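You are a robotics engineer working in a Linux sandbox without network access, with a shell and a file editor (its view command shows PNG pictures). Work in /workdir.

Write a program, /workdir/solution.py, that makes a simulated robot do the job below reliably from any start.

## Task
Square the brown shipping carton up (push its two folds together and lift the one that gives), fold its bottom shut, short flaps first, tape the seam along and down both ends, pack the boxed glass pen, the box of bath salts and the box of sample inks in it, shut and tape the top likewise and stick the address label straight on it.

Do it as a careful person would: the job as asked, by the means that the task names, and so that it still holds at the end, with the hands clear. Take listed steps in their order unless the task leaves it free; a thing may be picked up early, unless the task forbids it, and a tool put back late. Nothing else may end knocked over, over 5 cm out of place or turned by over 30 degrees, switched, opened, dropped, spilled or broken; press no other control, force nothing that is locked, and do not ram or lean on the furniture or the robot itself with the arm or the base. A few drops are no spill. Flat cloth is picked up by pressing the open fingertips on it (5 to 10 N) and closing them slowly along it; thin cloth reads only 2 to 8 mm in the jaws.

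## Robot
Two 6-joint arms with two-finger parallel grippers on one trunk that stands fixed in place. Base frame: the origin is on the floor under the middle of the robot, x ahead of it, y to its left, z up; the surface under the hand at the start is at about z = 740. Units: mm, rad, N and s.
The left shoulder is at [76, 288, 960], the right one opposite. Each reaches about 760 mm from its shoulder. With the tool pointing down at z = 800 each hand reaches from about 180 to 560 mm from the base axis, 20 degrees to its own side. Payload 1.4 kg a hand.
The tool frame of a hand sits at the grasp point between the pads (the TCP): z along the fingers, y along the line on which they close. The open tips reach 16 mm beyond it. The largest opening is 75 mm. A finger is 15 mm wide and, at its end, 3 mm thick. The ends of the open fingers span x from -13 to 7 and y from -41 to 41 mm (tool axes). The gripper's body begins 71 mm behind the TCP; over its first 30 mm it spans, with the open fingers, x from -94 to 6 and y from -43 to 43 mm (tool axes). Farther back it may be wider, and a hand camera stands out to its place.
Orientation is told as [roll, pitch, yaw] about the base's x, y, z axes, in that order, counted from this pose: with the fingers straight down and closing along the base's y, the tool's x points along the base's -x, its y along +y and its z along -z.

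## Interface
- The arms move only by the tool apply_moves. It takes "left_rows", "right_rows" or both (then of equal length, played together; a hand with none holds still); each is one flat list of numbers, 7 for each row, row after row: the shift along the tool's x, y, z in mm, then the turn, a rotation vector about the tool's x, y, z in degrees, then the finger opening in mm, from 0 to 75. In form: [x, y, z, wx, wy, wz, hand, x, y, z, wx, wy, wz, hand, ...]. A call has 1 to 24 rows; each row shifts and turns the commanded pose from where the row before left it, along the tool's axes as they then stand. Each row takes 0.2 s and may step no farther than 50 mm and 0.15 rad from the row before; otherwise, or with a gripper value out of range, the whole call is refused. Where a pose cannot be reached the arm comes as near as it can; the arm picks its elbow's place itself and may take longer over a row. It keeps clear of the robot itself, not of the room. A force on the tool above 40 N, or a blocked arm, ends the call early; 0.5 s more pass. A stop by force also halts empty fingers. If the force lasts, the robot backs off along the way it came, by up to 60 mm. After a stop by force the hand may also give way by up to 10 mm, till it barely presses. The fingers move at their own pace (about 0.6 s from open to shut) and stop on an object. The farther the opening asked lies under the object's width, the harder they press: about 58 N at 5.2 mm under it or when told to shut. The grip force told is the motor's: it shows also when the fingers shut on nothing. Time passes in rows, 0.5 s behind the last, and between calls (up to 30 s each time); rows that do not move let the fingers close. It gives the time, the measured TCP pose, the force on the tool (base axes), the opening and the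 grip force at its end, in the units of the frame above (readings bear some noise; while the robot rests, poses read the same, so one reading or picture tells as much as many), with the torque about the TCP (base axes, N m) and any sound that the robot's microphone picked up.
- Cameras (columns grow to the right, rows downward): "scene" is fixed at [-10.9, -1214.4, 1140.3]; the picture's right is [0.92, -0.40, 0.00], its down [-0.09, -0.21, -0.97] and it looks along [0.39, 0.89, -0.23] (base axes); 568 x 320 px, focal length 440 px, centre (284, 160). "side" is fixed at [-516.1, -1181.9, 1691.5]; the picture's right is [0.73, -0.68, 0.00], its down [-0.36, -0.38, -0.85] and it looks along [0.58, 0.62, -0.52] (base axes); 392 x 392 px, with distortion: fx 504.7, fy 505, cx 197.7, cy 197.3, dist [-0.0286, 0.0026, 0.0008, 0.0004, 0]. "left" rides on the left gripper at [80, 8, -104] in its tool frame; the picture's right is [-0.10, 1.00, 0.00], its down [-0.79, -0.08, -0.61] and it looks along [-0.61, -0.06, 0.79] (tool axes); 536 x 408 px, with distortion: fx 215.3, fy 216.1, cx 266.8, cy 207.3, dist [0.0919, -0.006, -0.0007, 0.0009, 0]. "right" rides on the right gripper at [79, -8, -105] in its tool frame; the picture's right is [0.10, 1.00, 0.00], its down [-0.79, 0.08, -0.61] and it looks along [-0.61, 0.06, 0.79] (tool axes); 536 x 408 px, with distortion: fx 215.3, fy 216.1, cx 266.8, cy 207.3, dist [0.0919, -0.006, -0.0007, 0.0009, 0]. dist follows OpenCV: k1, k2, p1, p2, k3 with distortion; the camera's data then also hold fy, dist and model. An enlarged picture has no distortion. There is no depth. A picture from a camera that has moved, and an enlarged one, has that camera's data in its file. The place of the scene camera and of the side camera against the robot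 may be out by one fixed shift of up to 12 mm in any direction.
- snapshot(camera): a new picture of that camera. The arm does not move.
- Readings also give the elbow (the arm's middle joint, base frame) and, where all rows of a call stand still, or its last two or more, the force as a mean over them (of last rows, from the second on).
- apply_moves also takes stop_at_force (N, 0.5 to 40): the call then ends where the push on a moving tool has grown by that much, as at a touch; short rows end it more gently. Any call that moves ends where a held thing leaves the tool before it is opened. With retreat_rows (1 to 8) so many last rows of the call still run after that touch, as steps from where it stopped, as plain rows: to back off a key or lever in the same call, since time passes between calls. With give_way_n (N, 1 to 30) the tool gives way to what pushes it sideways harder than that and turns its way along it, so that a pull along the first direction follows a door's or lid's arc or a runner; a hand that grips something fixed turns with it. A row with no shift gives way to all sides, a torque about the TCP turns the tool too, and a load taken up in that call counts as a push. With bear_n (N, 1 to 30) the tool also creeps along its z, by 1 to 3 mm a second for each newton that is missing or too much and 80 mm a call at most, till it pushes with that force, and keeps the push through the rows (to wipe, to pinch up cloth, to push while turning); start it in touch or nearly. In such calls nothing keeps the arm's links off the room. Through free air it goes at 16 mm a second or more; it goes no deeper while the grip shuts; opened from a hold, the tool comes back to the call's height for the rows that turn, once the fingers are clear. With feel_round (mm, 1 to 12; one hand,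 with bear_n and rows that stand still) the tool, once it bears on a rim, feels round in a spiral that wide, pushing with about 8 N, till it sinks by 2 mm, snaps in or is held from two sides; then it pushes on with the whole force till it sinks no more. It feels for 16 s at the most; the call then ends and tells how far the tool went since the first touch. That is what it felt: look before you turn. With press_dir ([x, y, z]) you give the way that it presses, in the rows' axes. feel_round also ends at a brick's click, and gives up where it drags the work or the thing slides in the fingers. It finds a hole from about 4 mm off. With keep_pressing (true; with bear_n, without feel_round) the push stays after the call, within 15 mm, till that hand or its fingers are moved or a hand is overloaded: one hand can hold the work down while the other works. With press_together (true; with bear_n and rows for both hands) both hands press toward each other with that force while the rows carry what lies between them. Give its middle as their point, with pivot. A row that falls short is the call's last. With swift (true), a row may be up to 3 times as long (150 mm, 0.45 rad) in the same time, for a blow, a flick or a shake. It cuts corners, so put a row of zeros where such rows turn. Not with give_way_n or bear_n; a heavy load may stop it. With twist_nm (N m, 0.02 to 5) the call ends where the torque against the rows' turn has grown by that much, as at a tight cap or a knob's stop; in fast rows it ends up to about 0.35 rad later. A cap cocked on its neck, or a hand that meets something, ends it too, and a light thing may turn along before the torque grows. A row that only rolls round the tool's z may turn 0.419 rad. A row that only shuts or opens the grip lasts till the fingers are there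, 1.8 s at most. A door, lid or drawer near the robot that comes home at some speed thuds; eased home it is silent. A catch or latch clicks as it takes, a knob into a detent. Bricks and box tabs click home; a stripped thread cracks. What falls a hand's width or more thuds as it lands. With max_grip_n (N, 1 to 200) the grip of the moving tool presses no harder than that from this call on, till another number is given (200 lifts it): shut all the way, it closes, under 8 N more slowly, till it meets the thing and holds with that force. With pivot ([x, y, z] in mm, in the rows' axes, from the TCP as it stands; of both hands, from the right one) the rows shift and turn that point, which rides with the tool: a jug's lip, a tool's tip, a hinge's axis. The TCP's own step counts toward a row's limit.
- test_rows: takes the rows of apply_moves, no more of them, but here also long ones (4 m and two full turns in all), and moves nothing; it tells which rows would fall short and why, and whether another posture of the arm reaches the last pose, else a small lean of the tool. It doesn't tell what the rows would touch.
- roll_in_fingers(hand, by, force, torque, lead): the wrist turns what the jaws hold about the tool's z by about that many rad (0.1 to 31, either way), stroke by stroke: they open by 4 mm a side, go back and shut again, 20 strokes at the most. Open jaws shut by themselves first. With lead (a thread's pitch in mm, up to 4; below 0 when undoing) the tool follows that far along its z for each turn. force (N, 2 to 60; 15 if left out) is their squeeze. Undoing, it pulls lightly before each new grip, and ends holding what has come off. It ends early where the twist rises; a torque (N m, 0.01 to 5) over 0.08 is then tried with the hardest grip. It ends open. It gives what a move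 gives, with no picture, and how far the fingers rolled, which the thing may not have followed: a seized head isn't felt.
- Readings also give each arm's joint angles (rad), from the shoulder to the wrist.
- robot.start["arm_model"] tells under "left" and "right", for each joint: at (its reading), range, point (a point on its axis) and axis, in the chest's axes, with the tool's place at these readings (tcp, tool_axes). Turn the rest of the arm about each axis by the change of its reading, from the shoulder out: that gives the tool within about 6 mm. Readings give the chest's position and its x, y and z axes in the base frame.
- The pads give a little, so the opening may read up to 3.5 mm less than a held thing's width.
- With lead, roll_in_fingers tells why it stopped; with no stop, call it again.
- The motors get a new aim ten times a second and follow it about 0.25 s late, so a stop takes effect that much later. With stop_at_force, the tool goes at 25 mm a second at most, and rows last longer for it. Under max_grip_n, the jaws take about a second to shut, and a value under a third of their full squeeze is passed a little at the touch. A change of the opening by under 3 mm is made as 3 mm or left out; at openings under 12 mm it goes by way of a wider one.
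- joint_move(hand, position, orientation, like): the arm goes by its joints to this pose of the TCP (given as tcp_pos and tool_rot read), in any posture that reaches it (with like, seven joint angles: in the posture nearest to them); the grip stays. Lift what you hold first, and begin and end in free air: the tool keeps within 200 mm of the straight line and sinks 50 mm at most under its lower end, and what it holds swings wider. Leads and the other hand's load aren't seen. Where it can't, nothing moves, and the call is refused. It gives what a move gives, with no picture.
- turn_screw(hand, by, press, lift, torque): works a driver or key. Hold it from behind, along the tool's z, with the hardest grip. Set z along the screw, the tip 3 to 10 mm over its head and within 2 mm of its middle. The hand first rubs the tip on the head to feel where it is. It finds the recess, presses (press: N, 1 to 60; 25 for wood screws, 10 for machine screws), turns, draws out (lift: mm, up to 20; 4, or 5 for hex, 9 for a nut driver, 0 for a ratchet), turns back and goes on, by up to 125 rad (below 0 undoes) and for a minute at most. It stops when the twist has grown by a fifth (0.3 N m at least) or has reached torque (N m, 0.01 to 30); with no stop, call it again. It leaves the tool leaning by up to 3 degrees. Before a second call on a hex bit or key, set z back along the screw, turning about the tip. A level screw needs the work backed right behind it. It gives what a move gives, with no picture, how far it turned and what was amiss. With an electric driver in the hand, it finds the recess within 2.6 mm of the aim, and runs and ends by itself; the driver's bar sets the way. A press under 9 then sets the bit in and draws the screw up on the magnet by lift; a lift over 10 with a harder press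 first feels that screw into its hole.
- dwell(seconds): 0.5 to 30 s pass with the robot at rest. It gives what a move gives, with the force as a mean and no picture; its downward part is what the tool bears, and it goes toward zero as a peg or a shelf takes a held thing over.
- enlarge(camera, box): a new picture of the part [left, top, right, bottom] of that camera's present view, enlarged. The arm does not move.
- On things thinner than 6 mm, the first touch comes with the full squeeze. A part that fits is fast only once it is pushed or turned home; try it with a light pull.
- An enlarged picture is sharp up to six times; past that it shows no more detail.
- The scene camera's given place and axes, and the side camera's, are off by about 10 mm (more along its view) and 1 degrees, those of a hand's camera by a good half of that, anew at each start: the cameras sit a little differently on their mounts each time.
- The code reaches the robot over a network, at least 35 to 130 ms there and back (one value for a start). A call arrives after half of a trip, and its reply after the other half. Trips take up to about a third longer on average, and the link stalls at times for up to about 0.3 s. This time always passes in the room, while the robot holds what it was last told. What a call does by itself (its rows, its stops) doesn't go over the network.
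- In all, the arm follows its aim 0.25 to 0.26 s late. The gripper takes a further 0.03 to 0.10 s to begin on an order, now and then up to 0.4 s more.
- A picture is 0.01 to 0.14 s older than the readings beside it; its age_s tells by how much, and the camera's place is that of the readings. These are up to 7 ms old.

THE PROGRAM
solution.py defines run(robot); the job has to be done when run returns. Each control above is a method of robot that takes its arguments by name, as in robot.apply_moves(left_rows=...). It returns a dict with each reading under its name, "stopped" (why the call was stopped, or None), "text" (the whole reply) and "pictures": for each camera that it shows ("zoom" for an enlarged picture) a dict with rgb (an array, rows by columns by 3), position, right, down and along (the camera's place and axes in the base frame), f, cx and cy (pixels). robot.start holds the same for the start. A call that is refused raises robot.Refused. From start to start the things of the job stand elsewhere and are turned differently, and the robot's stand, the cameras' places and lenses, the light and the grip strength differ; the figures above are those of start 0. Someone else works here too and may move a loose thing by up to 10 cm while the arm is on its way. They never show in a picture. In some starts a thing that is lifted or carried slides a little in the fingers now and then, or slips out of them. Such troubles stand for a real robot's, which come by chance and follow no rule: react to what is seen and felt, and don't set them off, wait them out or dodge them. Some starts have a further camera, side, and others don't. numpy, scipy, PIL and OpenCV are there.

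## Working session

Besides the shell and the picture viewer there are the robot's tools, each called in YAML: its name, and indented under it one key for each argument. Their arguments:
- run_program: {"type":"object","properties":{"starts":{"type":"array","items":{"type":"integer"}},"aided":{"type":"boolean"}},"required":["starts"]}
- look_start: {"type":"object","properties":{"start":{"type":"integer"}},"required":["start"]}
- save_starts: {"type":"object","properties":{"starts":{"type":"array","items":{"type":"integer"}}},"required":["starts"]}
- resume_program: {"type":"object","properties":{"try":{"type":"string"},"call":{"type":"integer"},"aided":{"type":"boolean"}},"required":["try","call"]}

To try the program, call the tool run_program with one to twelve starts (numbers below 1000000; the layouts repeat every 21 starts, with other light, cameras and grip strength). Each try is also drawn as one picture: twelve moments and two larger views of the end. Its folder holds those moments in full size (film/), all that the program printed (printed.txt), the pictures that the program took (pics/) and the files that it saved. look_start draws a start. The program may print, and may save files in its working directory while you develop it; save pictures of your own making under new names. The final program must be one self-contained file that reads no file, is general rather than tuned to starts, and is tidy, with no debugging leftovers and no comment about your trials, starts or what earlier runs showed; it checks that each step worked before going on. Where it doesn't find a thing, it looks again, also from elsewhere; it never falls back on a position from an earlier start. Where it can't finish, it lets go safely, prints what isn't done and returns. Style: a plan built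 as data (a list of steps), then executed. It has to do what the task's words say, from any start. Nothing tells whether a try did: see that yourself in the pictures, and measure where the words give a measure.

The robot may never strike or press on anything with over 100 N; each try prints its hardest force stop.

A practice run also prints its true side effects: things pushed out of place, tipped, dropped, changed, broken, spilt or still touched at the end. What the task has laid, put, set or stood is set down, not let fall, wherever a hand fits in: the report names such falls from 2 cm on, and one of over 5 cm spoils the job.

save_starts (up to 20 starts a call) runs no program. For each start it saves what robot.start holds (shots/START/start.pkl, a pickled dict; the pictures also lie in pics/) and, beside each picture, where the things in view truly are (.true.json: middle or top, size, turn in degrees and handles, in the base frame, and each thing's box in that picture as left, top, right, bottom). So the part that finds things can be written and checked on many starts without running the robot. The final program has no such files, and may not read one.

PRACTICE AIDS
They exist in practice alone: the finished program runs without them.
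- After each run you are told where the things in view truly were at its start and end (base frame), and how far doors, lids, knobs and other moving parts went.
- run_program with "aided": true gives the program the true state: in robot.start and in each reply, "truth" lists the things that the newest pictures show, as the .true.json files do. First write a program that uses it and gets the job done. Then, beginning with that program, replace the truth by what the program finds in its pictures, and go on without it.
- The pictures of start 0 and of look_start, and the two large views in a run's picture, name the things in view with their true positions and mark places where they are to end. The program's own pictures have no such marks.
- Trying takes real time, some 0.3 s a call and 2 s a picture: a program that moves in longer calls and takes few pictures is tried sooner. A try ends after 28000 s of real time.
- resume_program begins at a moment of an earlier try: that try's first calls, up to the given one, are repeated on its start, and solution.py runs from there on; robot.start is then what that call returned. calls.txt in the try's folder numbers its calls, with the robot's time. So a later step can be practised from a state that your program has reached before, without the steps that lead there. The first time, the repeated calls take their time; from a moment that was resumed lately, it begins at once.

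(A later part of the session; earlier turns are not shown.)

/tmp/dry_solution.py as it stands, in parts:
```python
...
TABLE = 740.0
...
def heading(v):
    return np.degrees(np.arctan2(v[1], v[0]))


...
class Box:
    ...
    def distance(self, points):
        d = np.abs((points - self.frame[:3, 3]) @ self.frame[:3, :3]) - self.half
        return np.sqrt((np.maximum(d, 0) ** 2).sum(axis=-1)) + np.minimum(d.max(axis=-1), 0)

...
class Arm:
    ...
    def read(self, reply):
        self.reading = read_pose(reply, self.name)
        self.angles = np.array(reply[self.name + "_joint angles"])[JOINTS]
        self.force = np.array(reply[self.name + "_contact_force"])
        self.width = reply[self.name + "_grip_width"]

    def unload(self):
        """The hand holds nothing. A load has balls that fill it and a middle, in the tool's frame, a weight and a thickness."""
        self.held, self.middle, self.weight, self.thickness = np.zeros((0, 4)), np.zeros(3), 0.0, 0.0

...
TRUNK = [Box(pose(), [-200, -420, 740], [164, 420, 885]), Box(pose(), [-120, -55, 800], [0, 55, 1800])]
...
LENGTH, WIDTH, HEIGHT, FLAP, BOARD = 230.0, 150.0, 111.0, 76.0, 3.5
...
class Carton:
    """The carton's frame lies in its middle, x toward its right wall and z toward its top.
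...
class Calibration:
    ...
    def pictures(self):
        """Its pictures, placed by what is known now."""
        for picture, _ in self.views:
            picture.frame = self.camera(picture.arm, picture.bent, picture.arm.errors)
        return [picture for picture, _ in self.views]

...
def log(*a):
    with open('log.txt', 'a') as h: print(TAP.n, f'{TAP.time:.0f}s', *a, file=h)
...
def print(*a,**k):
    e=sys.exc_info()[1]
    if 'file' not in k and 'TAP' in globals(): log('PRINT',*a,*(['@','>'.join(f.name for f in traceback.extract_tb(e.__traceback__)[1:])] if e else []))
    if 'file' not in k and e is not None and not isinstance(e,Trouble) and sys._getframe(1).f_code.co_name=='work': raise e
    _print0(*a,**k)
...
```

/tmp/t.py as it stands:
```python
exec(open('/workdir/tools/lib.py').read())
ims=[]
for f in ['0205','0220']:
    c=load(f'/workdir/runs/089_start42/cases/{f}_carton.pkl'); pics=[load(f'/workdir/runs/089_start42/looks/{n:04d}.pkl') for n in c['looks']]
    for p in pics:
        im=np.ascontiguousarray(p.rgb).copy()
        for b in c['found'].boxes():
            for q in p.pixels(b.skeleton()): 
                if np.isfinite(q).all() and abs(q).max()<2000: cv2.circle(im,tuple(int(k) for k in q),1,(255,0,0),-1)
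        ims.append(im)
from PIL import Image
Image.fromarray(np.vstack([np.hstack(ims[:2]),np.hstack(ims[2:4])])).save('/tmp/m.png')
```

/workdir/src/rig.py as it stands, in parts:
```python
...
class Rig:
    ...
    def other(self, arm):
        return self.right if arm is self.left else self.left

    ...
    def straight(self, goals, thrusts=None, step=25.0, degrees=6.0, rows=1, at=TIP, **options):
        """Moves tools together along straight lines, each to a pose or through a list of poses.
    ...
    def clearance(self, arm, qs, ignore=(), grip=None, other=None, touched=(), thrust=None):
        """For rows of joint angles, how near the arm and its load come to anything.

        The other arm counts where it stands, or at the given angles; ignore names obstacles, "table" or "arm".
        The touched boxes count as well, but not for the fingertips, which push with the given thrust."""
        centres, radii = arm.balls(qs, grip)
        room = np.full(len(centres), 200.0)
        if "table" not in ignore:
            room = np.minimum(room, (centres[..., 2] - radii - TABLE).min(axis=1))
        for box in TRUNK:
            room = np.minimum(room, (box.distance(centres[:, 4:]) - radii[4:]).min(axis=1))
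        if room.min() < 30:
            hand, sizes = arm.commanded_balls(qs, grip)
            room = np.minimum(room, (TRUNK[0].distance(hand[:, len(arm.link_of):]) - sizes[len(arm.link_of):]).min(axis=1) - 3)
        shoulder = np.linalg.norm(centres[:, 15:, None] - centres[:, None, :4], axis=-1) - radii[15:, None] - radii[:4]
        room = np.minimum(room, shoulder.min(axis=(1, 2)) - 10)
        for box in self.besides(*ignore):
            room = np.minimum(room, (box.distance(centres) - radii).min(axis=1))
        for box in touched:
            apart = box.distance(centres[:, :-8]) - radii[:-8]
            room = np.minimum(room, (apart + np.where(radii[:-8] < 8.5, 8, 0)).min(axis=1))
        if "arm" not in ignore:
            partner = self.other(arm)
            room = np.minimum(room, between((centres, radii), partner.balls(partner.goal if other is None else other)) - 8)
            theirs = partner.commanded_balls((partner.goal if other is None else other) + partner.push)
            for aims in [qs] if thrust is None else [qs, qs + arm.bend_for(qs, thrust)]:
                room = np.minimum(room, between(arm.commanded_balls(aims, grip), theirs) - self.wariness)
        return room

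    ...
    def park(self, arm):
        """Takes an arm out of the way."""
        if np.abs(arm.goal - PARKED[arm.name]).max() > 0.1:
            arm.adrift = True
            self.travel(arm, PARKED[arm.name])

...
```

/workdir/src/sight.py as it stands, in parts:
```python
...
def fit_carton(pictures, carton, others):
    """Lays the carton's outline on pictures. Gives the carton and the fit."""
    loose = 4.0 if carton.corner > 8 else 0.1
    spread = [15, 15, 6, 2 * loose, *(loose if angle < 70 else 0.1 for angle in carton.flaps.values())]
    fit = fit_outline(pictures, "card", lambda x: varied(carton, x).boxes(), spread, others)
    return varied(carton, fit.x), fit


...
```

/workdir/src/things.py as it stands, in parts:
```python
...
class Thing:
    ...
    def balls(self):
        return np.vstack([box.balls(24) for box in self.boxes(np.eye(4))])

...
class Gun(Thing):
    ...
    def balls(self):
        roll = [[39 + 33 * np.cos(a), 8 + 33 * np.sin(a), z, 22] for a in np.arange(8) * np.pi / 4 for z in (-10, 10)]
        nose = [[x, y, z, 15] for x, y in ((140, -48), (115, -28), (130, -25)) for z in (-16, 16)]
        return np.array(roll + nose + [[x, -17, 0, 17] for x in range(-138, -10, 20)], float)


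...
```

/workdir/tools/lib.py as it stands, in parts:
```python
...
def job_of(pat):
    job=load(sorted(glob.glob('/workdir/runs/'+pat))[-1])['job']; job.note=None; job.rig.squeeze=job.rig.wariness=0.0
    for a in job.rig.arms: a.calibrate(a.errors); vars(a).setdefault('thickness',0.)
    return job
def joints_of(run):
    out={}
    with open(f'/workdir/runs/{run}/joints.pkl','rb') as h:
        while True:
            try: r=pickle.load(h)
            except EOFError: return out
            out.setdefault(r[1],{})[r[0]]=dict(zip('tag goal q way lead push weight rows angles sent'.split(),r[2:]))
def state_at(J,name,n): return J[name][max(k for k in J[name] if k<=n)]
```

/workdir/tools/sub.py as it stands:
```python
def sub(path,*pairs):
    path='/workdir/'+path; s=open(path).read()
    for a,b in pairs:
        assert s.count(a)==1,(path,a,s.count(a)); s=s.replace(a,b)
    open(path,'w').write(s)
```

View /tmp/m.png

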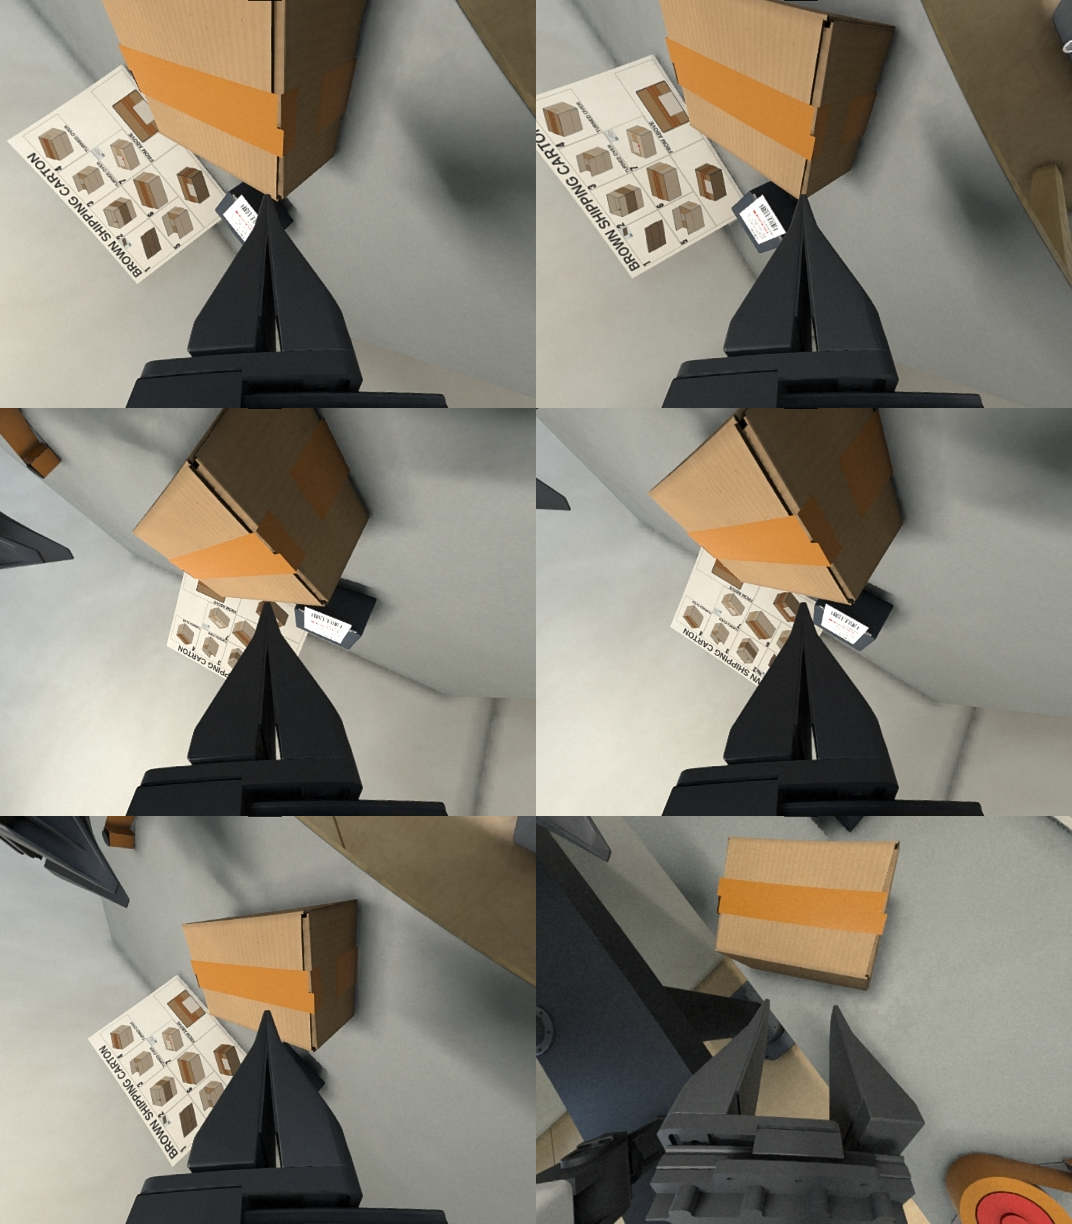

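```bash
cd /workdir && sed -i 's/np.ascontiguousarray(p.rgb).copy()/p.rgb.astype(np.uint8).copy()/' /tmp/t.py && python3 /tmp/t.py
```

```text
(no output)
```

View /tmp/m.png

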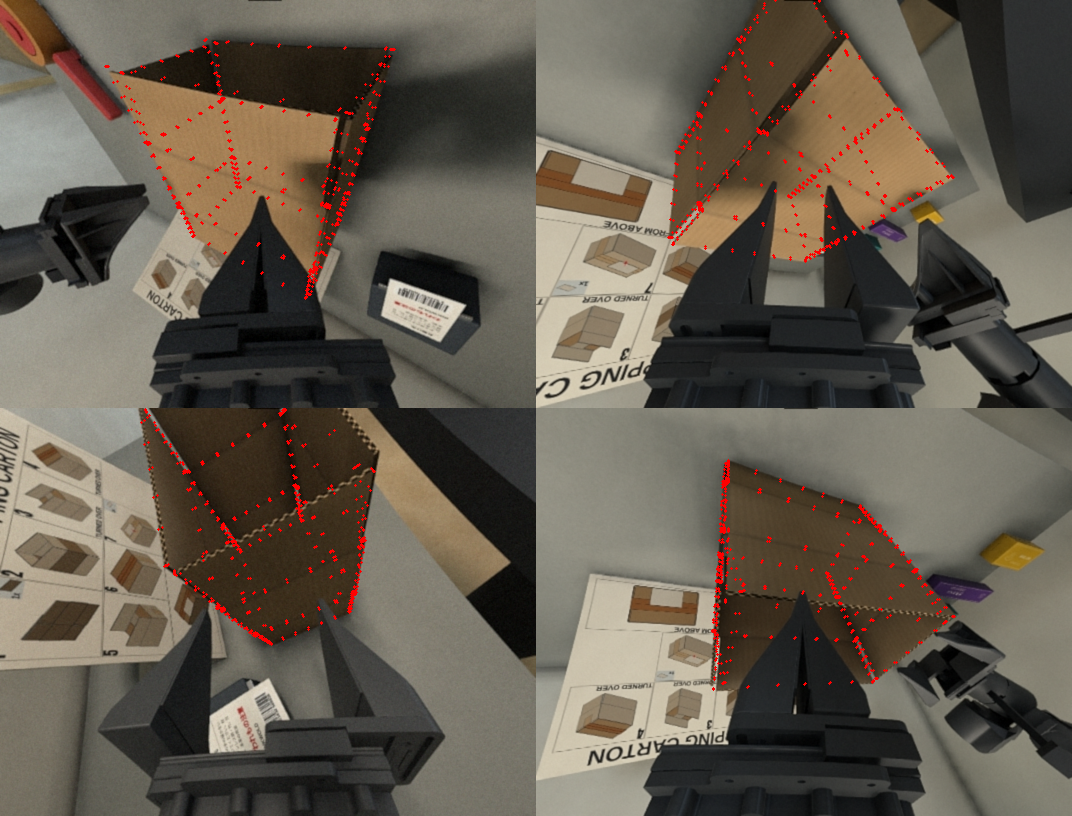

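```bash
cd /workdir && awk '$1>=455 && $1<=480' runs/089_start61/log.txt | cut -c1-220; awk '$1>=458 && $1<=470' runs/089_start61/trace.txt | cut -c1-220; grep -h "leant" runs/08[6-9]*/log.txt | cut -c1-200
```

```text
457 864s   seen [351.8, -298.3, -8.0] up0.00 c90.2 [90,90,90,90] [0,1,2,3] cpu6
457 864s   true [351.3, -298.5, -8.1] up0.00 c90.3 [90,90,90,90] [1,0,0,1] 
464 880s   . arrived l[-0.3  0.9 -0.7] r[0.4 0.8 0.1] | [351.3, -298.5, -8.1] up0.00 c90.3 [90,90,90,90] [1,0,0,1]
465 881s   >>  ['the right forearm leant on something, up to 5 N']
466 883s   . clamped l[-2.3 -0.8 -2.8] r[-4.1  3.1 -2.1] | [352.2, -297.1, -8.3] up0.00 c90.3 [90,90,90,90] [1,0,0,1]
468 892s   . carried l[-6.1 -3.  -2. ] r[-2.1  0.9 -6.4] | [390.9, -232.2, -2.5] up1.00 c90.3 [90,90,90,90] [1,0,0,1]
475 909s   seen [393.0, -233.0, -2.1] up1.00 c90.5 [90,90,90,90] [3,2,1,2] cpu1
475 909s   true [391.4, -231.4, -2.4] up1.00 c90.2 [90,90,90,90] [1,0,0,1] 
475 909s   end True cpu20
475 909s CHECKPOINT s14
475 909s STEP 14 pack the pen
480 921s   . arrived l[ 0.8 -0.8 -0. ] r[ 0.6 -0.4  0.4] | [391.4, -231.3, -2.4] up1.00 c90.2 [90,90,90,90] [1,0,0,1]
458 866s +0.9 fingers><lambda>>_ | l [ 355 -192  969] e[-2.1 -1.1 -3.1] 0.6d L0.0 F[-4  4 -1] w75 | r [ 293 -368  966] e[-1.3 -0.  -1. ] 0.6d L0.0 F[ 1 -1 -1] w0 
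459 872s +2.8 travel><lambda>>_ | r [ 317 -481  860] e[-34.8 -39.5  41.6] 31.0d L0.0 F[1 2 1] w0 
460 874s +0.8 travel><lambda>>_ | r [ 348 -440  816] e[-3.6  1.4 -2.7] 0.1d L0.0 F[-2  2  2] w0 
461 877s +1.8 travel><lambda>>_ | l [ 391 -160  816] e[-0.9 -0.1 -2.6] 0.6d L0.0 F[-3  1  3] w75 
462 878s +0.5 settle><lambda>>_ | l [ 388 -159  814] e[-3.3  1.2 -4.1] 0.4d L0.6 F[-9  4  2] w75 | r [ 351 -443  819] e[-0.7 -1.5  0.2] 0.1d L0.6 F[-1  0 -1] w0 
463 879s +0.5 settle><lambda>>_ | l [ 394 -161  819] e[ 2.4 -1.   0.9] 0.8d L0.8 F[3 0 0] w75 | r [ 352 -441  819] e[0.4 0.8 0.1] 0.2d L0.5 F[ 0 -3 -1] w0 
464 880s +0.5 settle><lambda>>_ | l [ 391 -159  818] e[-0.3  0.9 -0.7] 0.1d L0.4 F[ 8 -4 -4] w75 
465 881s +1.1 straight><lambda>>_ | l [ 387 -181  814] e[-0.9  2.8 -5. ] 0.6d L0.1 F[-1  3  1] w75 | r [ 354 -422  817] e[-0.8 -4.3 -1.5] 1.2d L0.1 F[-1 -5 -2] w0 
466 883s +1.9 straight><lambda>>_ | l [ 386 -183  816] e[-2.3 -0.8 -2.8] 0.4d L0.1 F[ 8  4 -3] w75 | r [ 351 -417  816] e[-4.1  3.1 -2.1] 1.1d L0.1 F[-1 -8 -3] w0 
467 888s +6.7 straight><lambda>>_ | l [ 398 -141  873] e[ -5.4 -29.2  55.3] 38.5d L0.0 F[ 3  6 -3] w75 | r [ 382 -376  862] e[-19.5 -24.1  44.4] 1.1d L0.0 F[  0 -11  -2] w0 
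468 892s +4.4 straight><lambda>>_ | l [ 398 -115  815] e[-6.1 -3.  -2. ] 1.3d L0.0 F[ 5  6 -4] w75 | r [ 400 -351  811] e[-2.1  0.9 -6.4] 0.8d L0.0 F[-1 -6  1] w0 
469 895s +2.1 straight><lambda>>_ | l [402 -91 814] e[-1.8 -0.8 -2.9] 0.1d L0.0 F[ 2 -2 -2] w75 | r [ 400 -374  815] e[-2.2  0.1 -1.9] 0.1d L0.0 F[0 3 2] w0 
470 901s +2.8 travel><lambda>>_ | l [ 296 -102  974] e[-13.3   2.1 -33. ] 13.3d L0.0 F[ 3 -2 -1] w75 
465 881s   >>  ['the right forearm leant on something, up to 5 N']
```

```bash
cd /workdir && cat > /tmp/t.py <<'E'
exec(open('/workdir/tools/lib.py').read())
job=job_of('089_start61/ck_*_s13.pkl'); J=joints_of('089_start61'); r=job.rig.right
print(job.gun.frame[:2,3],heading(job.gun.frame[:,0]))
for n in (463,464,465,466):
    s=state_at(J,'right',n); c,rad=r.balls(s['q']); c=c[0]
    print(n,np.degrees(s['q']).round())
    print(' table',(c[:15,2]-rad[:15]-TABLE).round())
    for name,bs in list(job.rig.obstacles.items())+[('trunk',TRUNK)]:
        d=np.min([b.distance(c[:15])-rad[:15] for b in bs],axis=0)
        if d.min()<40: print(' ',name,d.round())
print(c[:15].round(),rad[:15])
E
python3 /tmp/t.py; grep "tape gun" runs/089_start61/log.txt | cut -c1-170; cat src/things.py | sed -n 1,94p
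```

```text
[ 293.4 -703.3] 11.644159702751374
463 [-60.  62. 100.  82.  30.  83.]
 table [175. 206. 238. 269. 301. 306. 257. 222. 191. 141.  92.  88.  58.   5.  55.]
  tape gun [376. 338. 308. 288. 281. 263. 211. 173. 139.  87.  35.  31.  20.  22.  53.]
  trunk [ 30.  61.  93. 131. 179. 204. 175. 168. 177. 179. 194. 190. 169. 151. 124.]
464 [-60.  62. 100.  82.  30.  83.]
 table [175. 206. 238. 269. 301. 306. 257. 222. 191. 141.  92.  88.  58.   5.  55.]
  tape gun [376. 338. 308. 288. 281. 263. 211. 173. 139.  87.  35.  31.  20.  22.  53.]
  trunk [ 30.  61.  93. 131. 179. 204. 175. 168. 177. 179. 194. 190. 169. 151. 124.]
465 [-58.  60. 106.  76.  28.  85.]
 table [175. 208. 242. 276. 310. 312. 261. 225. 193. 142.  92.  88.  57.   4.  53.]
  tape gun [376. 340. 312. 295. 291. 269. 217. 179. 146.  94.  43.  39.  36.  39.  70.]
  trunk [ 30.  63.  97. 135. 184. 206. 173. 161. 164. 162. 172. 168. 149. 133. 104.]
466 [-57.  59. 106.  77.  29.  85.]
 table [175. 209. 242. 276. 310. 312. 262. 226. 193. 143.  93.  89.  58.   5.  54.]
  tape gun [376. 340. 313. 296. 292. 270. 218. 180. 146.  95.  44.  40.  36.  40.  70.]
  trunk [ 30.  64.  97. 136. 185. 207. 173. 162. 164. 162. 172. 168. 149. 133. 104.]
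[[  71. -315.  957.]
 [ 102. -363.  991.]
 [ 132. -411. 1024.]
 [ 163. -459. 1058.]
 [ 193. -506. 1092.]
 [ 221. -550. 1122.]
 [ 228. -562. 1072.]
 [ 236. -573. 1022.]
 [ 243. -585.  971.]
 [ 251. -596.  921.]
 [ 258. -608.  871.]
 [ 258. -608.  871.]
 [ 246. -588.  836.]
 [ 238. -576.  785.]
 [ 223. -553.  836.]] [42. 42. 42. 42. 42. 70. 70. 56. 38. 38. 38. 42. 38. 40. 42.]
54 120s   search tape gun [ 390.2 -640.6] 11 err [ 2.7  0.1 -0.2] 1.7 tilt 0 
101 213s STEP 5 lay the tape gun ready
107 224s   relook 1 tape gun [ 395.1 -640.9] 10 err [ 7.5 -1.1 -2.1] 0.6 tilt 0 
114 231s   grasp0 tape gun [-1.  -0.4 -1.2] [-0.1  0.  -0. ] w 22.0 true-old [-7.  -0.5  3.3] 0
117 234s   grasp tape gun [-0.3  0.1  0.2] [ 0.  -0.1 -0. ] w 22.0 true-old [-10.6  -0.3   1.3] 1
125 242s   relook 1 tape gun [ 295.  -709.7] 13 err [ 5.5 -2.2  1.1] 0.9 tilt 0 
331 616s   relook 1 tape gun [ 292.2 -709.7] 12 err [ 2.8 -1.6  1.9] 0.5 tilt 0 
340 625s   grasp0 tape gun [ 1.7 -1.  -0.9] [-0.1 -1.5 -0.5] w 22.0 true-old [-1.5  2.9 -0.7] 0
342 627s   grasp tape gun [-0.3 -0.2 -1.2] [-0.1 -0.8  0.1] w 22.0 true-old [-1.6  2.5 -2.3] 1
345 635s   grasp tape gun [ 0.   0.7 -1.5] [ 0.1 -0.9 -0.1] w 22.0 true-old [-1.8 -2.6 -1.5] 92
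386 710s   grasp tape gun [-0.2 -0.2 -1. ] [-0.2 -0.7  0.1] w 22.0 true-old [-3.   1.9 -1.7] 1
392 717s   relook 1 tape gun [ 293.4 -703.3] 12 err [ 3.  -1.2  2.6] 0.9 tilt 0 
797 1400s   relook 1 tape gun [ 293.4 -704.5] 12 err [ 2.8 -2.4  2.3] 0.9 tilt 0 
804 1407s   grasp0 tape gun [-0.2 -0.3 -1.3] [-0.  -2.  -0.3] w 22.0 true-old [-2.7  2.7 -1.2] 0
806 1408s   grasp tape gun [-0.4 -0.1 -1.4] [-0.1 -1.2  0. ] w 22.0 true-old [-3.8  1.6 -2.5] 0
809 1417s   grasp tape gun [-0.1  0.5 -1.3] [ 0.1 -1.  -0.2] w 22.0 true-old [-1.7  0.8 -0.9] 92
852 1491s   grasp tape gun [-0.   0.  -1.5] [ 0.  -1.2 -0.2] w 22.0 true-old [-3.7  2.  -1.8] 0
858 1497s   relook 1 tape gun [ 292.9 -702.6] 12 err [ 3.5 -1.6  2.6] 1.0 tilt 0 
947 1647s STEP 22 put the tape gun back
955 1660s   relook 1 tape gun [ 295.2 -702. ] 12 err [ 5.8 -1.4  1.2] 1.4 tilt 0 
966 1670s   grasp0 tape gun [-1.  -0.4  0.6] [ 0.1 -0.8  0.2] w 22.0 true-old [-5.5  2.2 -0.2] 0
969 1674s   grasp tape gun [-0.3  0.6  0.8] [-0.2 -0.1 -0.3] w 22.0 true-old [-5.8  2.3 -1.5] 1
975 1680s   relook 1 tape gun [ 392.4 -638.4] 11 err [ 4.9 -0.1 -0.4] 1.2 tilt 0 
# ----------------------------------------------------------------------------------------------------------------------
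# Loose things
# ----------------------------------------------------------------------------------------------------------------------


class Thing:
    """A loose thing. Its frame lies in its middle, with x along it and z up as it lies on the table.

    Its grasp is the pose of the tool that holds it, in its frame."""

    yaws = np.arange(0, 180, 15)

    def __init__(self, name, colour, parts, weight, width, squeeze):
        self.name, self.colour, self.parts = name, colour, np.array(parts, float)
        self.weight, self.width, self.squeeze = weight, width, squeeze
        self.size = self.parts[:, 1].max(axis=0) - self.parts[:, 0].min(axis=0)
        self.frame = self.grasp = self.seen_grasp = self.home = None

    def boxes(self, frame):
        return [Box(frame, low, high) for low, high in self.parts]

    def marks(self, frame):
        """The parts that have its colour."""
        return self.boxes(frame)

    def shades(self, frame):
        """Other parts of it, which may hide those."""
        return []

    def balls(self):
        return np.vstack([box.balls(24) for box in self.boxes(np.eye(4))])

    def span(self, frames, way):
        """For frames of it, how far it stretches along a direction."""
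        return np.abs(way @ frames[..., :3, :3]) @ self.size

    def lying(self, x, y, yaw):
        return flat(x, y, yaw, TABLE - self.parts[:, 0, 2].min())


def boxed(name, colour, size, weight):
    return Thing(name, colour, [[np.multiply(size, -0.5), np.multiply(size, 0.5)]], weight, size[1], 15)


class Gun(Thing):
    """The tape gun as it lies on its side: x points to its nose, y to its roll."""

    yaws = np.arange(0, 360, 15)

    def __init__(self):
        parts = [[[-153, -29, -16], [-15, -5, 16]], [[-12, -42, -29], [90, 58, 29]], [[90, -60, -29], [152, -18, 29]]]
        super().__init__("tape gun", "red", parts, 5.6, 22, 200)

    def marks(self, frame):
        return disc(frame @ pose([38, 9, 0]), 36.2, 25, 26, 8) + [Box(frame, [-153, -28, -15.7], [-22, -7, 15.7])]

    def shades(self, frame):
        return disc(frame @ pose([38, 9, 0]), 54, -26, 23, 4)

    def balls(self):
        roll = [[39 + 33 * np.cos(a), 8 + 33 * np.sin(a), z, 22] for a in np.arange(8) * np.pi / 4 for z in (-10, 10)]
        nose = [[x, y, z, 15] for x, y in ((140, -48), (115, -28), (130, -25)) for z in (-16, 16)]
        return np.array(roll + nose + [[x, -17, 0, 17] for x in range(-138, -10, 20)], float)


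def disc(frame, radius, low, high, count):
    """Boxes that together make a round slab."""
    half = radius * np.tan(np.pi / 2 / count)
    return [Box(nudged(frame, [0, 0, 180 * k / count]), [-radius, -half, low], [radius, half, high]) for k in range(count)]


class Label(Thing):
    """The label on its feeder, with x pointing away from the end that juts out."""

    yaws = np.arange(-48, 49, 12)

    def __init__(self):
        super().__init__("label", "white", [[[-35, -60, -75], [85, 60, 0]], [[-58, -39, -3], [0, 39, 1]]], 0, 0, 200)

    def marks(self, frame):
        return [Box(frame, [-57, -38, -0.2], [57, 38, 0.2])]


def gun_grasp(toward_nose, lean, roll=0.0):
    """A grasp of the gun's handle from above, with the hand's camera toward its nose or away from it."""
    if toward_nose:
        return pose([-34, -17, -8], rot(Y, lean) @ axes(-Z, X))
    return pose([-50 - 0.7 * abs(lean - 30), -17, -7 + abs(roll) / 8], rot(X, -roll) @ rot(Y, -lean) @ DOWN)


def box_grasp(thing, flipped=False, lean=0.0, roll=0.0, off_centre=0.0, depth=15.0):
    """A grasp across a box from above, with the hand's camera toward its x or, flipped, away from it."""
    turned, height = rot(Z, 180 * flipped), max(thing.size[2] - depth, 22 + 0.5 * abs(roll))
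    return pose(turned @ [off_centre, 0, height - thing.size[2] / 2], turned @ rot(X, roll) @ rot(Y, lean) @ axes(-Z, X))
```

```bash
cd /workdir && cat > tools/lowlink.py <<'E'
exec(open('/workdir/tools/lib.py').read())
for d in sorted(sum((glob.glob('/workdir/runs/'+a) for a in sys.argv[1:]),[])):
    run=os.path.basename(d)
    try: job=job_of(run+'/ck_*_s4.pkl')
    except Exception as e: continue
    J=joints_of(run); steps=[(int(l.split()[0]),int(l.split()[3])) for l in open(d+'/log.txt') if ' STEP ' in l]; out=[]
    for arm in job.rig.arms:
        ns=np.array(sorted(J[arm.name])); qs=np.array([J[arm.name][n]['q'] for n in ns])
        arm.unload(); c,r=arm.balls(qs)
        for name,dist in [('table',(c[:,:15,2]-r[:15]-TABLE).min(1))]+[('room%d'%k,(b.distance(c[:,:15])-r[:15]).min(1)) for k,b in enumerate(job.rig.obstacles['room'])]+[('trunk%d'%k,(b.distance(c[:,4:15])-r[4:15]).min(1)) for k,b in enumerate(TRUNK)]:
            low={}
            for n,x in zip(ns,dist):
                if x<13: s=max(k for m,k in steps if m<=n); low[s]=min(low.get(s,99),x)
            if low: out.append(f"{arm.name[0]} {name} "+' '.join(f's{s}:{x:.0f}' for s,x in low.items()))
    print(run,' | '.join(out))
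E
python3 tools/lowlink.py '08[5679]_*'
```

```text
085_start17 r table s9:5 s13:9 | r trunk0 s14:4
085_start18 
085_start19 r table s13:5 | r trunk0 s14:12
085_start21 
085_start35 
085_start36 l trunk0 s13:13 | r table s9:7 s13:4
086_start24 
086_start25 
086_start38 l trunk0 s14:10 | r table s9:8 s13:7
086_start39 
086_start40 l trunk0 s9:9 s20:6 | r table s13:5 | r trunk0 s14:13
086_start56 l trunk0 s14:11
087_start26 
087_start27 
087_start28 l trunk0 s14:8 | r table s9:9
087_start30 
087_start31 
087_start33 
089_start42 r table s13:8
089_start44 l trunk0 s13:7 | r table s9:6 s13:5
089_start47 r table s13:6
089_start57 l trunk0 s13:11 s14:7 | r table s9:9 s13:5 | r trunk0 s14:11
089_start59 r table s9:5
089_start61 l trunk0 s20:7 | r table s13:3 | r trunk0 s14:9
```

```bash
cd /workdir && cat tools/dr.sh; sed -n 1,60p tools/dry.py; for n in 0 1 2 3 4 5 6 7 8 9 10 11 12 13 14 15 16 17 18 19; do grep -h "sites" /tmp/dry/$n/log.txt | cut -c1-220 | sed "s/^/$n /"; done > /tmp/sites_before.txt; cat /tmp/sites_before.txt; sed -n 140,250p src/arm.py
```

```text
#!/bin/bash
# dr.sh N... : dry runs of the current sources, P at a time, short report
cd /workdir
OUT=/tmp/dry_solution.py ./build.sh dev/aid.py
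printf "%s\n" "$@" | xargs -P ${P:-2} -I{} sh -c 'timeout 900 python3 tools/dry.py {} why > /tmp/dry_{}.txt 2>&1'
for n in "$@"; do echo "[$n] $(grep -o "sites .*" /tmp/dry/$n/log.txt | tr -d ' ')"; uniq /tmp/dry_$n.txt | tail -${T:-5} | cut -c1-170; done
"""dry run of solution.py (dev build) on an ideal robot with stubbed sight: python3 tools/dry.py START [why]"""
import sys,pickle,os,glob,time,json
os.environ['OMP_NUM_THREADS']=os.environ['OPENBLAS_NUM_THREADS']='1'
import numpy as np
N=int(sys.argv[1]); os.makedirs(f'/tmp/dry/{N}',exist_ok=True); os.chdir(f'/tmp/dry/{N}'); open('log.txt','w')
exec(compile(open('/tmp/dry_solution.py').read(),'solution.py','exec'))
RESUME=max(f for f in glob.glob('/workdir/runs/*/ck_*_s3.pkl') if int(f.split('_start')[1].split('/')[0])%21==N)[14:]; STOP_AFTER=int(os.environ.get('STOP',99))
SWEPT=[]
class Dry:
    class Refused(Exception): pass
    def __init__(s,n): s.start=pickle.load(open(f'/workdir/shots/0/start.pkl','rb')); s.start.pop('truth',None); s.t=0
    def reply(s):
        r=dict(stopped=None,text='heard: rip, snap',time=s.t)
        for a in JOB.rig.arms:
            m=a.goal-a.offset(a.goal,a.errors); m=m-SAG*a.torques(m); T=a.motors.forward(m); j=np.zeros(7); j[JOINTS]=m
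            r.update({a.name+'_tcp_pos':T[:3,3],a.name+'_tool_rot':Rotation.from_matrix(T[:3,:3]@DOWN.T).as_euler('xyz'),a.name+'_joint angles':j,a.name+'_contact_force':np.zeros(3),a.name+'_torque':np.zeros(3),a.name+'_grip_width':a.grip or (TAKING[0].width if TAKING else JOB.carrying.loads[a].width if a in JOB.carrying.loads else 0)})
            c,rad=a.balls(a.goal); low=c[0,:,2]-rad<TABLE+70; SWEPT.append((getattr(JOB,'next',0),a.name,c[0][low],rad[low]))
        return r
    def apply_moves(s,**k): s.t+=.5+.2*len(k.get('left_rows') or k.get('right_rows'))/7; return s.reply()
    def joint_move(s,**k): return s.reply()
    def dwell(s,seconds): s.t+=seconds; return s.reply()
    def snapshot(s,camera): return dict(stopped=None,text='',pictures={camera:s.start['pictures'][camera]})
TAKING=[]
@wrap_method(Carrying,'take')
def _(real,self,arm,thing,grasp):
    TAKING[:]=[thing]; log('  take',arm.name,thing.name,thing.frame[:2,3],round(heading(thing.frame[:,0])),'tool z',(thing.frame@grasp)[:3,2].round(2).tolist())
    try: real(self,arm,thing,grasp)
    finally: TAKING.clear()
@wrap_method(Carrying,'drag')
def _(real,self,arm,thing,*a): p=thing.frame[:2,3]; real(self,arm,thing,*a); log('  drag',thing.name,p,thing.frame[:2,3])
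@wrap_method(Carrying,'set_down')
def _(real,self,arm,frame): log('  put',frame[:2,3],round(heading(frame[:,0]))); real(self,arm,frame)
@wrap_method(Rig,'watch')
def _(real,self,arm,points,*a):
    p=real(self,arm,points,*a); s=p.shows(points).mean()
    if s<.95: log('  poor view',arm.name,round(s,2),a)
    return p
_rig_of=begin
def begin(robot,name):
    job=_rig_of(robot,name)
    for a in job.rig.arms: a.calibrate(a.errors)
    return job
@wrap_method(Taping,'roll')
def _(real,self,*a,**k): r=real(self,*a,**k); return r-[12*(r[2]>2 and r[0]>125),0,15*(r[0]<-125)]
RNG=np.random.default_rng(N)
def _measure(self,guesses,flaps=()):
    for arm in self.rig.arms: self.rig.watch(arm,guesses[0].corners(),(290,400),(40,75))
    c=guesses[0]; c=c.copy(corner=90) if c.flaps['front',BOTTOM]>80 else c; c=c.at(c.site+RNG.normal(0,[4,4,1.5])); log('  seen',brief(c)); return c
Sight.measure=_measure; Sight.relook=lambda s,a,t:True; Sight.grasp_of=lambda s,a,t:None; Sight.inside=lambda *a:True
_taped=Sight.taped; Sight.taped=lambda s,c,lenient:(_taped(s,c,lenient),True)[1]
found_near=lambda th,ps,f,r:f
record=lambda *a,**k:None
if len(sys.argv)>2: WHY[0]=True
DRY=True; t0=time.time(); d=Dry(N); run(d); print(N,'dry: robot s',round(d.t),'cpu s',round(time.time()-t0)); pickle.dump((SWEPT,JOB.sites),open('swept.pkl','wb'))
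0 53 0s   sites {1: [405, -165, 3], -1: [415, -170, 3], 0: [380.0, -215.0, 3.0]} {1: 33, -1: 33} {1: [360.0, -210.0, 3.0], -1: [415.0, -170.0, 3.0]} [ 405 -165    3]
1 53 0s   sites {1: [450, -165, 3], -1: [430, -170, 3], 0: [410.0, -200.0, -5.0]} {1: 40, -1: 40} {1: [435.0, -165.0, 3.0], -1: [430.0, -170.0, 3.0]} [ 450 -165    3]
2 54 0s   sites {1: [435, -180, 3], -1: [430, -170, 3], 0: [350.0, -245.0, 3.0]} {1: 33, -1: 33} {1: [375.0, -240.0, 11.0], -1: [430.0, -185.0, -5.0]} [ 435 -180    3]
3 55 0s   sites {1: [450, -165, 3], -1: [430, -170, 3], 0: [410.0, -200.0, -5.0]} {1: 40, -1: 40} {1: [450.0, -165.0, 3.0], -1: [430.0, -170.0, 3.0]} [ 450 -165    3]
4 51 0s   sites {1: [450, -165, 3], -1: [430, -170, 3], 0: [410.0, -200.0, 3.0]} {1: 40, -1: 40} {1: [390.0, -180.0, 11.0], -1: [430.0, -170.0, 3.0]} [ 450 -165    3]
5 56 0s   sites {1: [450, -165, 3], -1: [430, -170, 3], 0: [410.0, -200.0, 3.0]} {1: 40, -1: 40} {1: [420.0, -165.0, 11.0], -1: [430.0, -170.0, 3.0]} [ 450 -165    3]
6 56 0s   sites {1: [450, -165, 3], -1: [430, -170, 3], 0: [410.0, -200.0, -5.0]} {1: 40, -1: 40} {1: [450.0, -165.0, 3.0], -1: [430.0, -170.0, 3.0]} [ 450 -165    3]
7 52 0s   sites {1: [450, -165, 3], -1: [430, -170, 3], 0: [380.0, -200.0, -5.0]} {1: 40, -1: 40} {1: [405.0, -165.0, 11.0], -1: [430.0, -170.0, 11.0]} [ 450 -165    3]
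8 51 0s   sites {1: [450, -165, 3], -1: [430, -170, 3], 0: [410.0, -200.0, -5.0]} {1: 40, -1: 40} {1: [450.0, -165.0, 11.0], -1: [430.0, -170.0, 3.0]} [ 450 -165    3]
9 70 0s   sites {1: [480, -165, 3], -1: [475, -170, 3], 0: [470.0, -200.0, -5.0]} {1: 40, -1: 40} {1: [480.0, -180.0, 3.0], -1: [475.0, -170.0, 3.0]} [ 480 -180    3]
10 54 0s   sites {1: [450, -165, 3], -1: [430, -170, 3], 0: [365.0, -215.0, 3.0]} {1: 40, -1: 40} {1: [420.0, -210.0, 11.0], -1: [430.0, -170.0, 3.0]} [ 450 -165    3]
11 59 0s   sites {1: [450, -165, 3], -1: [430, -170, 3], 0: [425.0, -200.0, -5.0]} {1: 40, -1: 40} {1: [450.0, -165.0, 11.0], -1: [430.0, -170.0, 3.0]} [ 450 -165    3]
12 54 0s   sites {1: [450, -165, 3], -1: [430, -170, 3], 0: [395.0, -200.0, -5.0]} {1: 40, -1: 40} {1: [405.0, -195.0, 11.0], -1: [430.0, -170.0, 3.0]} [ 450 -165    3]
13 55 0s   sites {1: [450, -165, 3], -1: [430, -170, 3], 0: [410.0, -200.0, -5.0]} {1: 40, -1: 40} {1: [450.0, -165.0, 11.0], -1: [430.0, -170.0, 3.0]} [ 450 -165    3]
14 55 0s   sites {1: [450, -165, 3], -1: [430, -170, 3], 0: [380.0, -200.0, 3.0]} {1: 40, -1: 40} {1: [390.0, -195.0, 11.0], -1: [430.0, -170.0, 3.0]} [ 450 -165    3]
15 54 0s   sites {1: [420, -180, 3], -1: [430, -185, 3], 0: [320.0, -230.0, 3.0]} {1: 40, -1: 40} {1: [315.0, -270.0, 3.0], -1: [340.0, -215.0, -5.0]} [ 420 -180    3]
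16 52 0s   sites {1: [450, -165, 3], -1: [430, -170, 3], 0: [410.0, -200.0, -5.0]} {1: 40, -1: 40} {1: [435.0, -165.0, 11.0], -1: [430.0, -170.0, 3.0]} [ 450 -165    3]
17 53 0s   sites {1: [435, -180, 3], -1: [430, -170, 3], 0: [365.0, -230.0, 3.0]} {1: 40, -1: 40} {1: [375.0, -210.0, 11.0], -1: [385.0, -185.0, 3.0]} [ 435 -180    3]
18 53 0s   sites {1: [450, -165, 3], -1: [430, -170, 3], 0: [410.0, -200.0, 3.0]} {1: 40, -1: 40} {1: [420.0, -180.0, 11.0], -1: [430.0, -170.0, 3.0]} [ 450 -165    3]
19 55 0s   sites {1: [435, -180, 3], -1: [430, -185, 3], 0: [335.0, -230.0, 3.0]} {1: 40, -1: 40} {1: [345.0, -300.0, -5.0], -1: [355.0, -230.0, -5.0]} [ 435 -180    3]

    @property
    def tool(self):
        return self.chain.forward(self.q)

    @property
    def target(self):
        return self.chain.forward(self.goal)

    def aim(self, q):
        """The pose to command so that the links come to these angles."""
        motor = q - self.offset(q, self.errors)
        torques = self.torques(motor)
        motor = motor - SAG * torques + (FRICTION + BINDING * np.abs(torques) + PLAY) * self.way + self.lead + self.push
        motor = motor + self.bend_for(q, self.weight * Z, self.middle)
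        return self.motors.forward(np.clip(motor, self.motors.low + 0.01, self.motors.high - 0.01))

    def bend_for(self, q, force, at=TIP):
        """How far the joints' aims must lie ahead for a point of the tool to push with this force."""
        tools, jacobians = self.chain.jacobians(q)
        forces = np.broadcast_to(force, (len(tools), 3))
        wrenches = np.hstack([forces, np.cross(tools[:, :3, :3] @ at, forces)])
        return (wrenches[:, None] @ jacobians).reshape(np.shape(q)) * 1e-3 / STIFFNESS

    def lag(self, at=TIP):
        """How far a point of the tool is from where it is wanted."""
        return apply(self.target, at) - apply(self.tool, at)

    def stiffness(self, way):
        """The force in N that it takes to shift the fingertips by a mm in a direction, against the give of the joints."""
        return 1e-3 / (self.bend_for(self.goal, way) ** 2 @ STIFFNESS)

    def hand_balls(self, grip=None):
        """The balls that fill the hand, those of the fingertips last."""
        finger = FINGER_BALLS[::-1] + [0, (self.grip if grip is None else grip) / 2, 0, 0]
        return np.vstack([PALM_BALLS, np.stack([finger, finger * [1, -1, 1, 1]], axis=1).reshape(-1, 4)])

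    def balls(self, qs, grip=None):
        """Centres and radii of the balls that fill the arm, the hand and what it holds, for rows of angles."""
        links = self.chain.motions(qs)
        hand = moved(self.chain.tool, np.vstack([self.held, self.hand_balls(grip)]))
        frames = links[:, self.link_of]
        arm = (frames[..., :3, :3] @ self.link_balls[:, :3, None])[..., 0] + frames[..., :3, 3]
        tool = hand[:, :3] @ links[:, 5, :3, :3].transpose(0, 2, 1) + links[:, 5, None, :3, 3]
        return np.concatenate([arm, tool], axis=1), np.r_[self.link_balls[:, 3], hand[:, 3]]

    def commanded_balls(self, qs, grip=None):
        """The balls as the robot's own guard against collisions takes them: by the motors' aims, wider, without the load."""
        if self.weight:
            qs = qs + self.bend_for(qs, self.weight * Z, self.middle)
        centres, radii = self.balls(qs - np.radians(self.errors[:6]), grip)
        links = len(self.link_balls)
        own = np.r_[:links, links + len(self.held):len(radii)]
        return centres[:, own] - self.errors[6:9] - self.drift(self.errors), np.where(own < links, np.minimum(radii[own], 42) + 11, radii[own] + 2)

    def hand_box(self, q, margin):
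        """An upright box around the wrist and the open hand at these angles."""
        (centres,), radii = self.balls(q, 75)
        centres, reach = centres[11:], radii[11:, None] + margin
        return Box(pose(), (centres - reach).min(axis=0), (centres + reach).max(axis=0))

    def finger_outline(self, opening):
        """The outline of both fingers as the hand's camera sees it, in the tool's frame, dark on its right."""
        outlines = []
        for base, side in zip(FINGER_BASES, (self.side, -self.side)):
            points = (np.vstack([FINGER, base]) + [0, opening / 2, 0]) * [1, side, 1]
            outlines.append(points if side > 0 else points[::-1])
        return outlines

    def find_mount(self, picture):
        """Finds where the camera sits on the hand from the outline of the open fingers."""
        outline = apply(inv(self.mount), np.vstack([chain_of(o) for o in self.finger_outline(self.width)]))
        darkness, picture.hidden[:] = -picture.rgb.mean(axis=2) / 70, False
        index, part = along(outline, 6)
        way = outline[index, 1] - outline[index, 0]
        points = outline[index, 0] + part[:, None] * way
        normal = (picture.project(points + 0.01 * way) - picture.project(points))[:, ::-1] * [-1, 1]
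        normal *= 3 / np.linalg.norm(normal, axis=1, keepdims=True)
        shifts = np.mgrid[-14:14.1:1, -14:14.1:1, -21:21.1:1.5].reshape(3, -1).T
        pixels = picture.project((points - shifts[:, None]).reshape(-1, 3)).reshape(len(shifts), -1, 2)
        soft = cv2.GaussianBlur(darkness, (0, 0), 1)
        contrast = np.clip(sample(soft, pixels + normal) - sample(soft, pixels - normal), -0.5, 0.5).mean(axis=1)
        x = np.r_[shifts[contrast.argmax()], 0, 0, 0]
        for search, scale in ((4, 0.8), (3, 0.5), (2, 0.3)):
            edges = Edges(picture, darkness, apply(inv(twist(x)), outline), search, 0.05, spacing=3)
            x, _ = solve(lambda x: edges.residuals(apply(inv(twist(x)), outline)), x, [6, 6, 8, 0.35, 0.35, 0.35], scale=scale)
        if edges.support(apply(inv(twist(x)), outline)).sum() > 0.65 * edges.expected.sum():
            self.mount, self.mounted = self.mount @ twist(x), True
            self.calibrate(self.errors)
        return self.mounted

    def own_mask(self, picture):
        """The pixels of the hand's camera that show the hand itself."""
        mask = np.zeros((picture.height, picture.width), np.uint8)
        corners = np.array([[x, y, z] for x in (8, -94) for y in (-46, 46) for z in (-60, -104)])
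        for points in self.finger_outline(self.width) + [corners]:
            pixels = picture.project(apply(inv(self.camera), points))
            cv2.fillConvexPoly(mask, cv2.convexHull(pixels.round().astype(np.int32)), 1)
        return cv2.dilate(mask, np.ones((9, 9), np.uint8)) > 0

    def aimed(self, eyes, at, rolls, above):
        """The tool's poses that put its camera at these eyes, with a point so many degrees above the picture's middle."""
        sights = unit(at - eyes)
        rights = unit(np.cross(unit((at - self.chain.points[0]) * [1, 1, 0]) + 0.6 * Z, sights))
        turns = np.stack([rights, np.cross(sights, rights), sights], axis=-1) @ spun(Z, np.radians(rolls)) @ spun(X, -np.radians(above))
        return poses_of(eyes, turns) @ inv(self.camera)

    def follow(self, poses):
        """Joint angles along a row of poses, or None where the arm cannot follow it."""
        qs, slack = self.chain.inverse(poses)
        return qs if slack.min() > -0.03 and np.abs(np.diff(np.vstack([self.goal, qs]), axis=0)).max() < 0.7 else None
```

```bash
cd /workdir && python3 - <<'E'
exec(open('/workdir/tools/sub.py').read())
sub('src/rig.py',
('''        room = np.full(len(centres), 200.0)
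        if "table" not in ignore:
            room = np.minimum(room, (centres[..., 2] - radii - TABLE).min(axis=1))
''','''        heights = centres[..., 2] - radii - TABLE
        room = np.minimum(heights[:, :len(arm.link_of)].min(axis=1) - 6, 200)
        if "table" not in ignore:
            room = np.minimum(room, heights.min(axis=1))
'''))
sub('src/sight.py',
('''        for arm in self.rig.arms:
            end = -arm.side * (LENGTH / 2 + BOARD)
''','''        for arm in self.rig.arms:
            self.rig.park(self.rig.other(arm))
            end = -arm.side * (LENGTH / 2 + BOARD)
'''),
('''    """Lays the carton's outline on pictures. Gives the carton and the fit."""
''','''    """Lays the carton's outline on pictures, beginning with its uncreased flaps straight. Gives the carton and the fit."""
    carton = Carton(carton.frame, carton.corner, {flap: angle * (angle > 20) for flap, angle in carton.flaps.items()})
'''))
E
STOP=3 T=1 tools/dr.sh 15 19 2 17 5 7 0 10 12 14 4 18
```

```text
Still running in the background as job /tmp/bash_jobs.1000/176ff16e364a (pid 25190).
```

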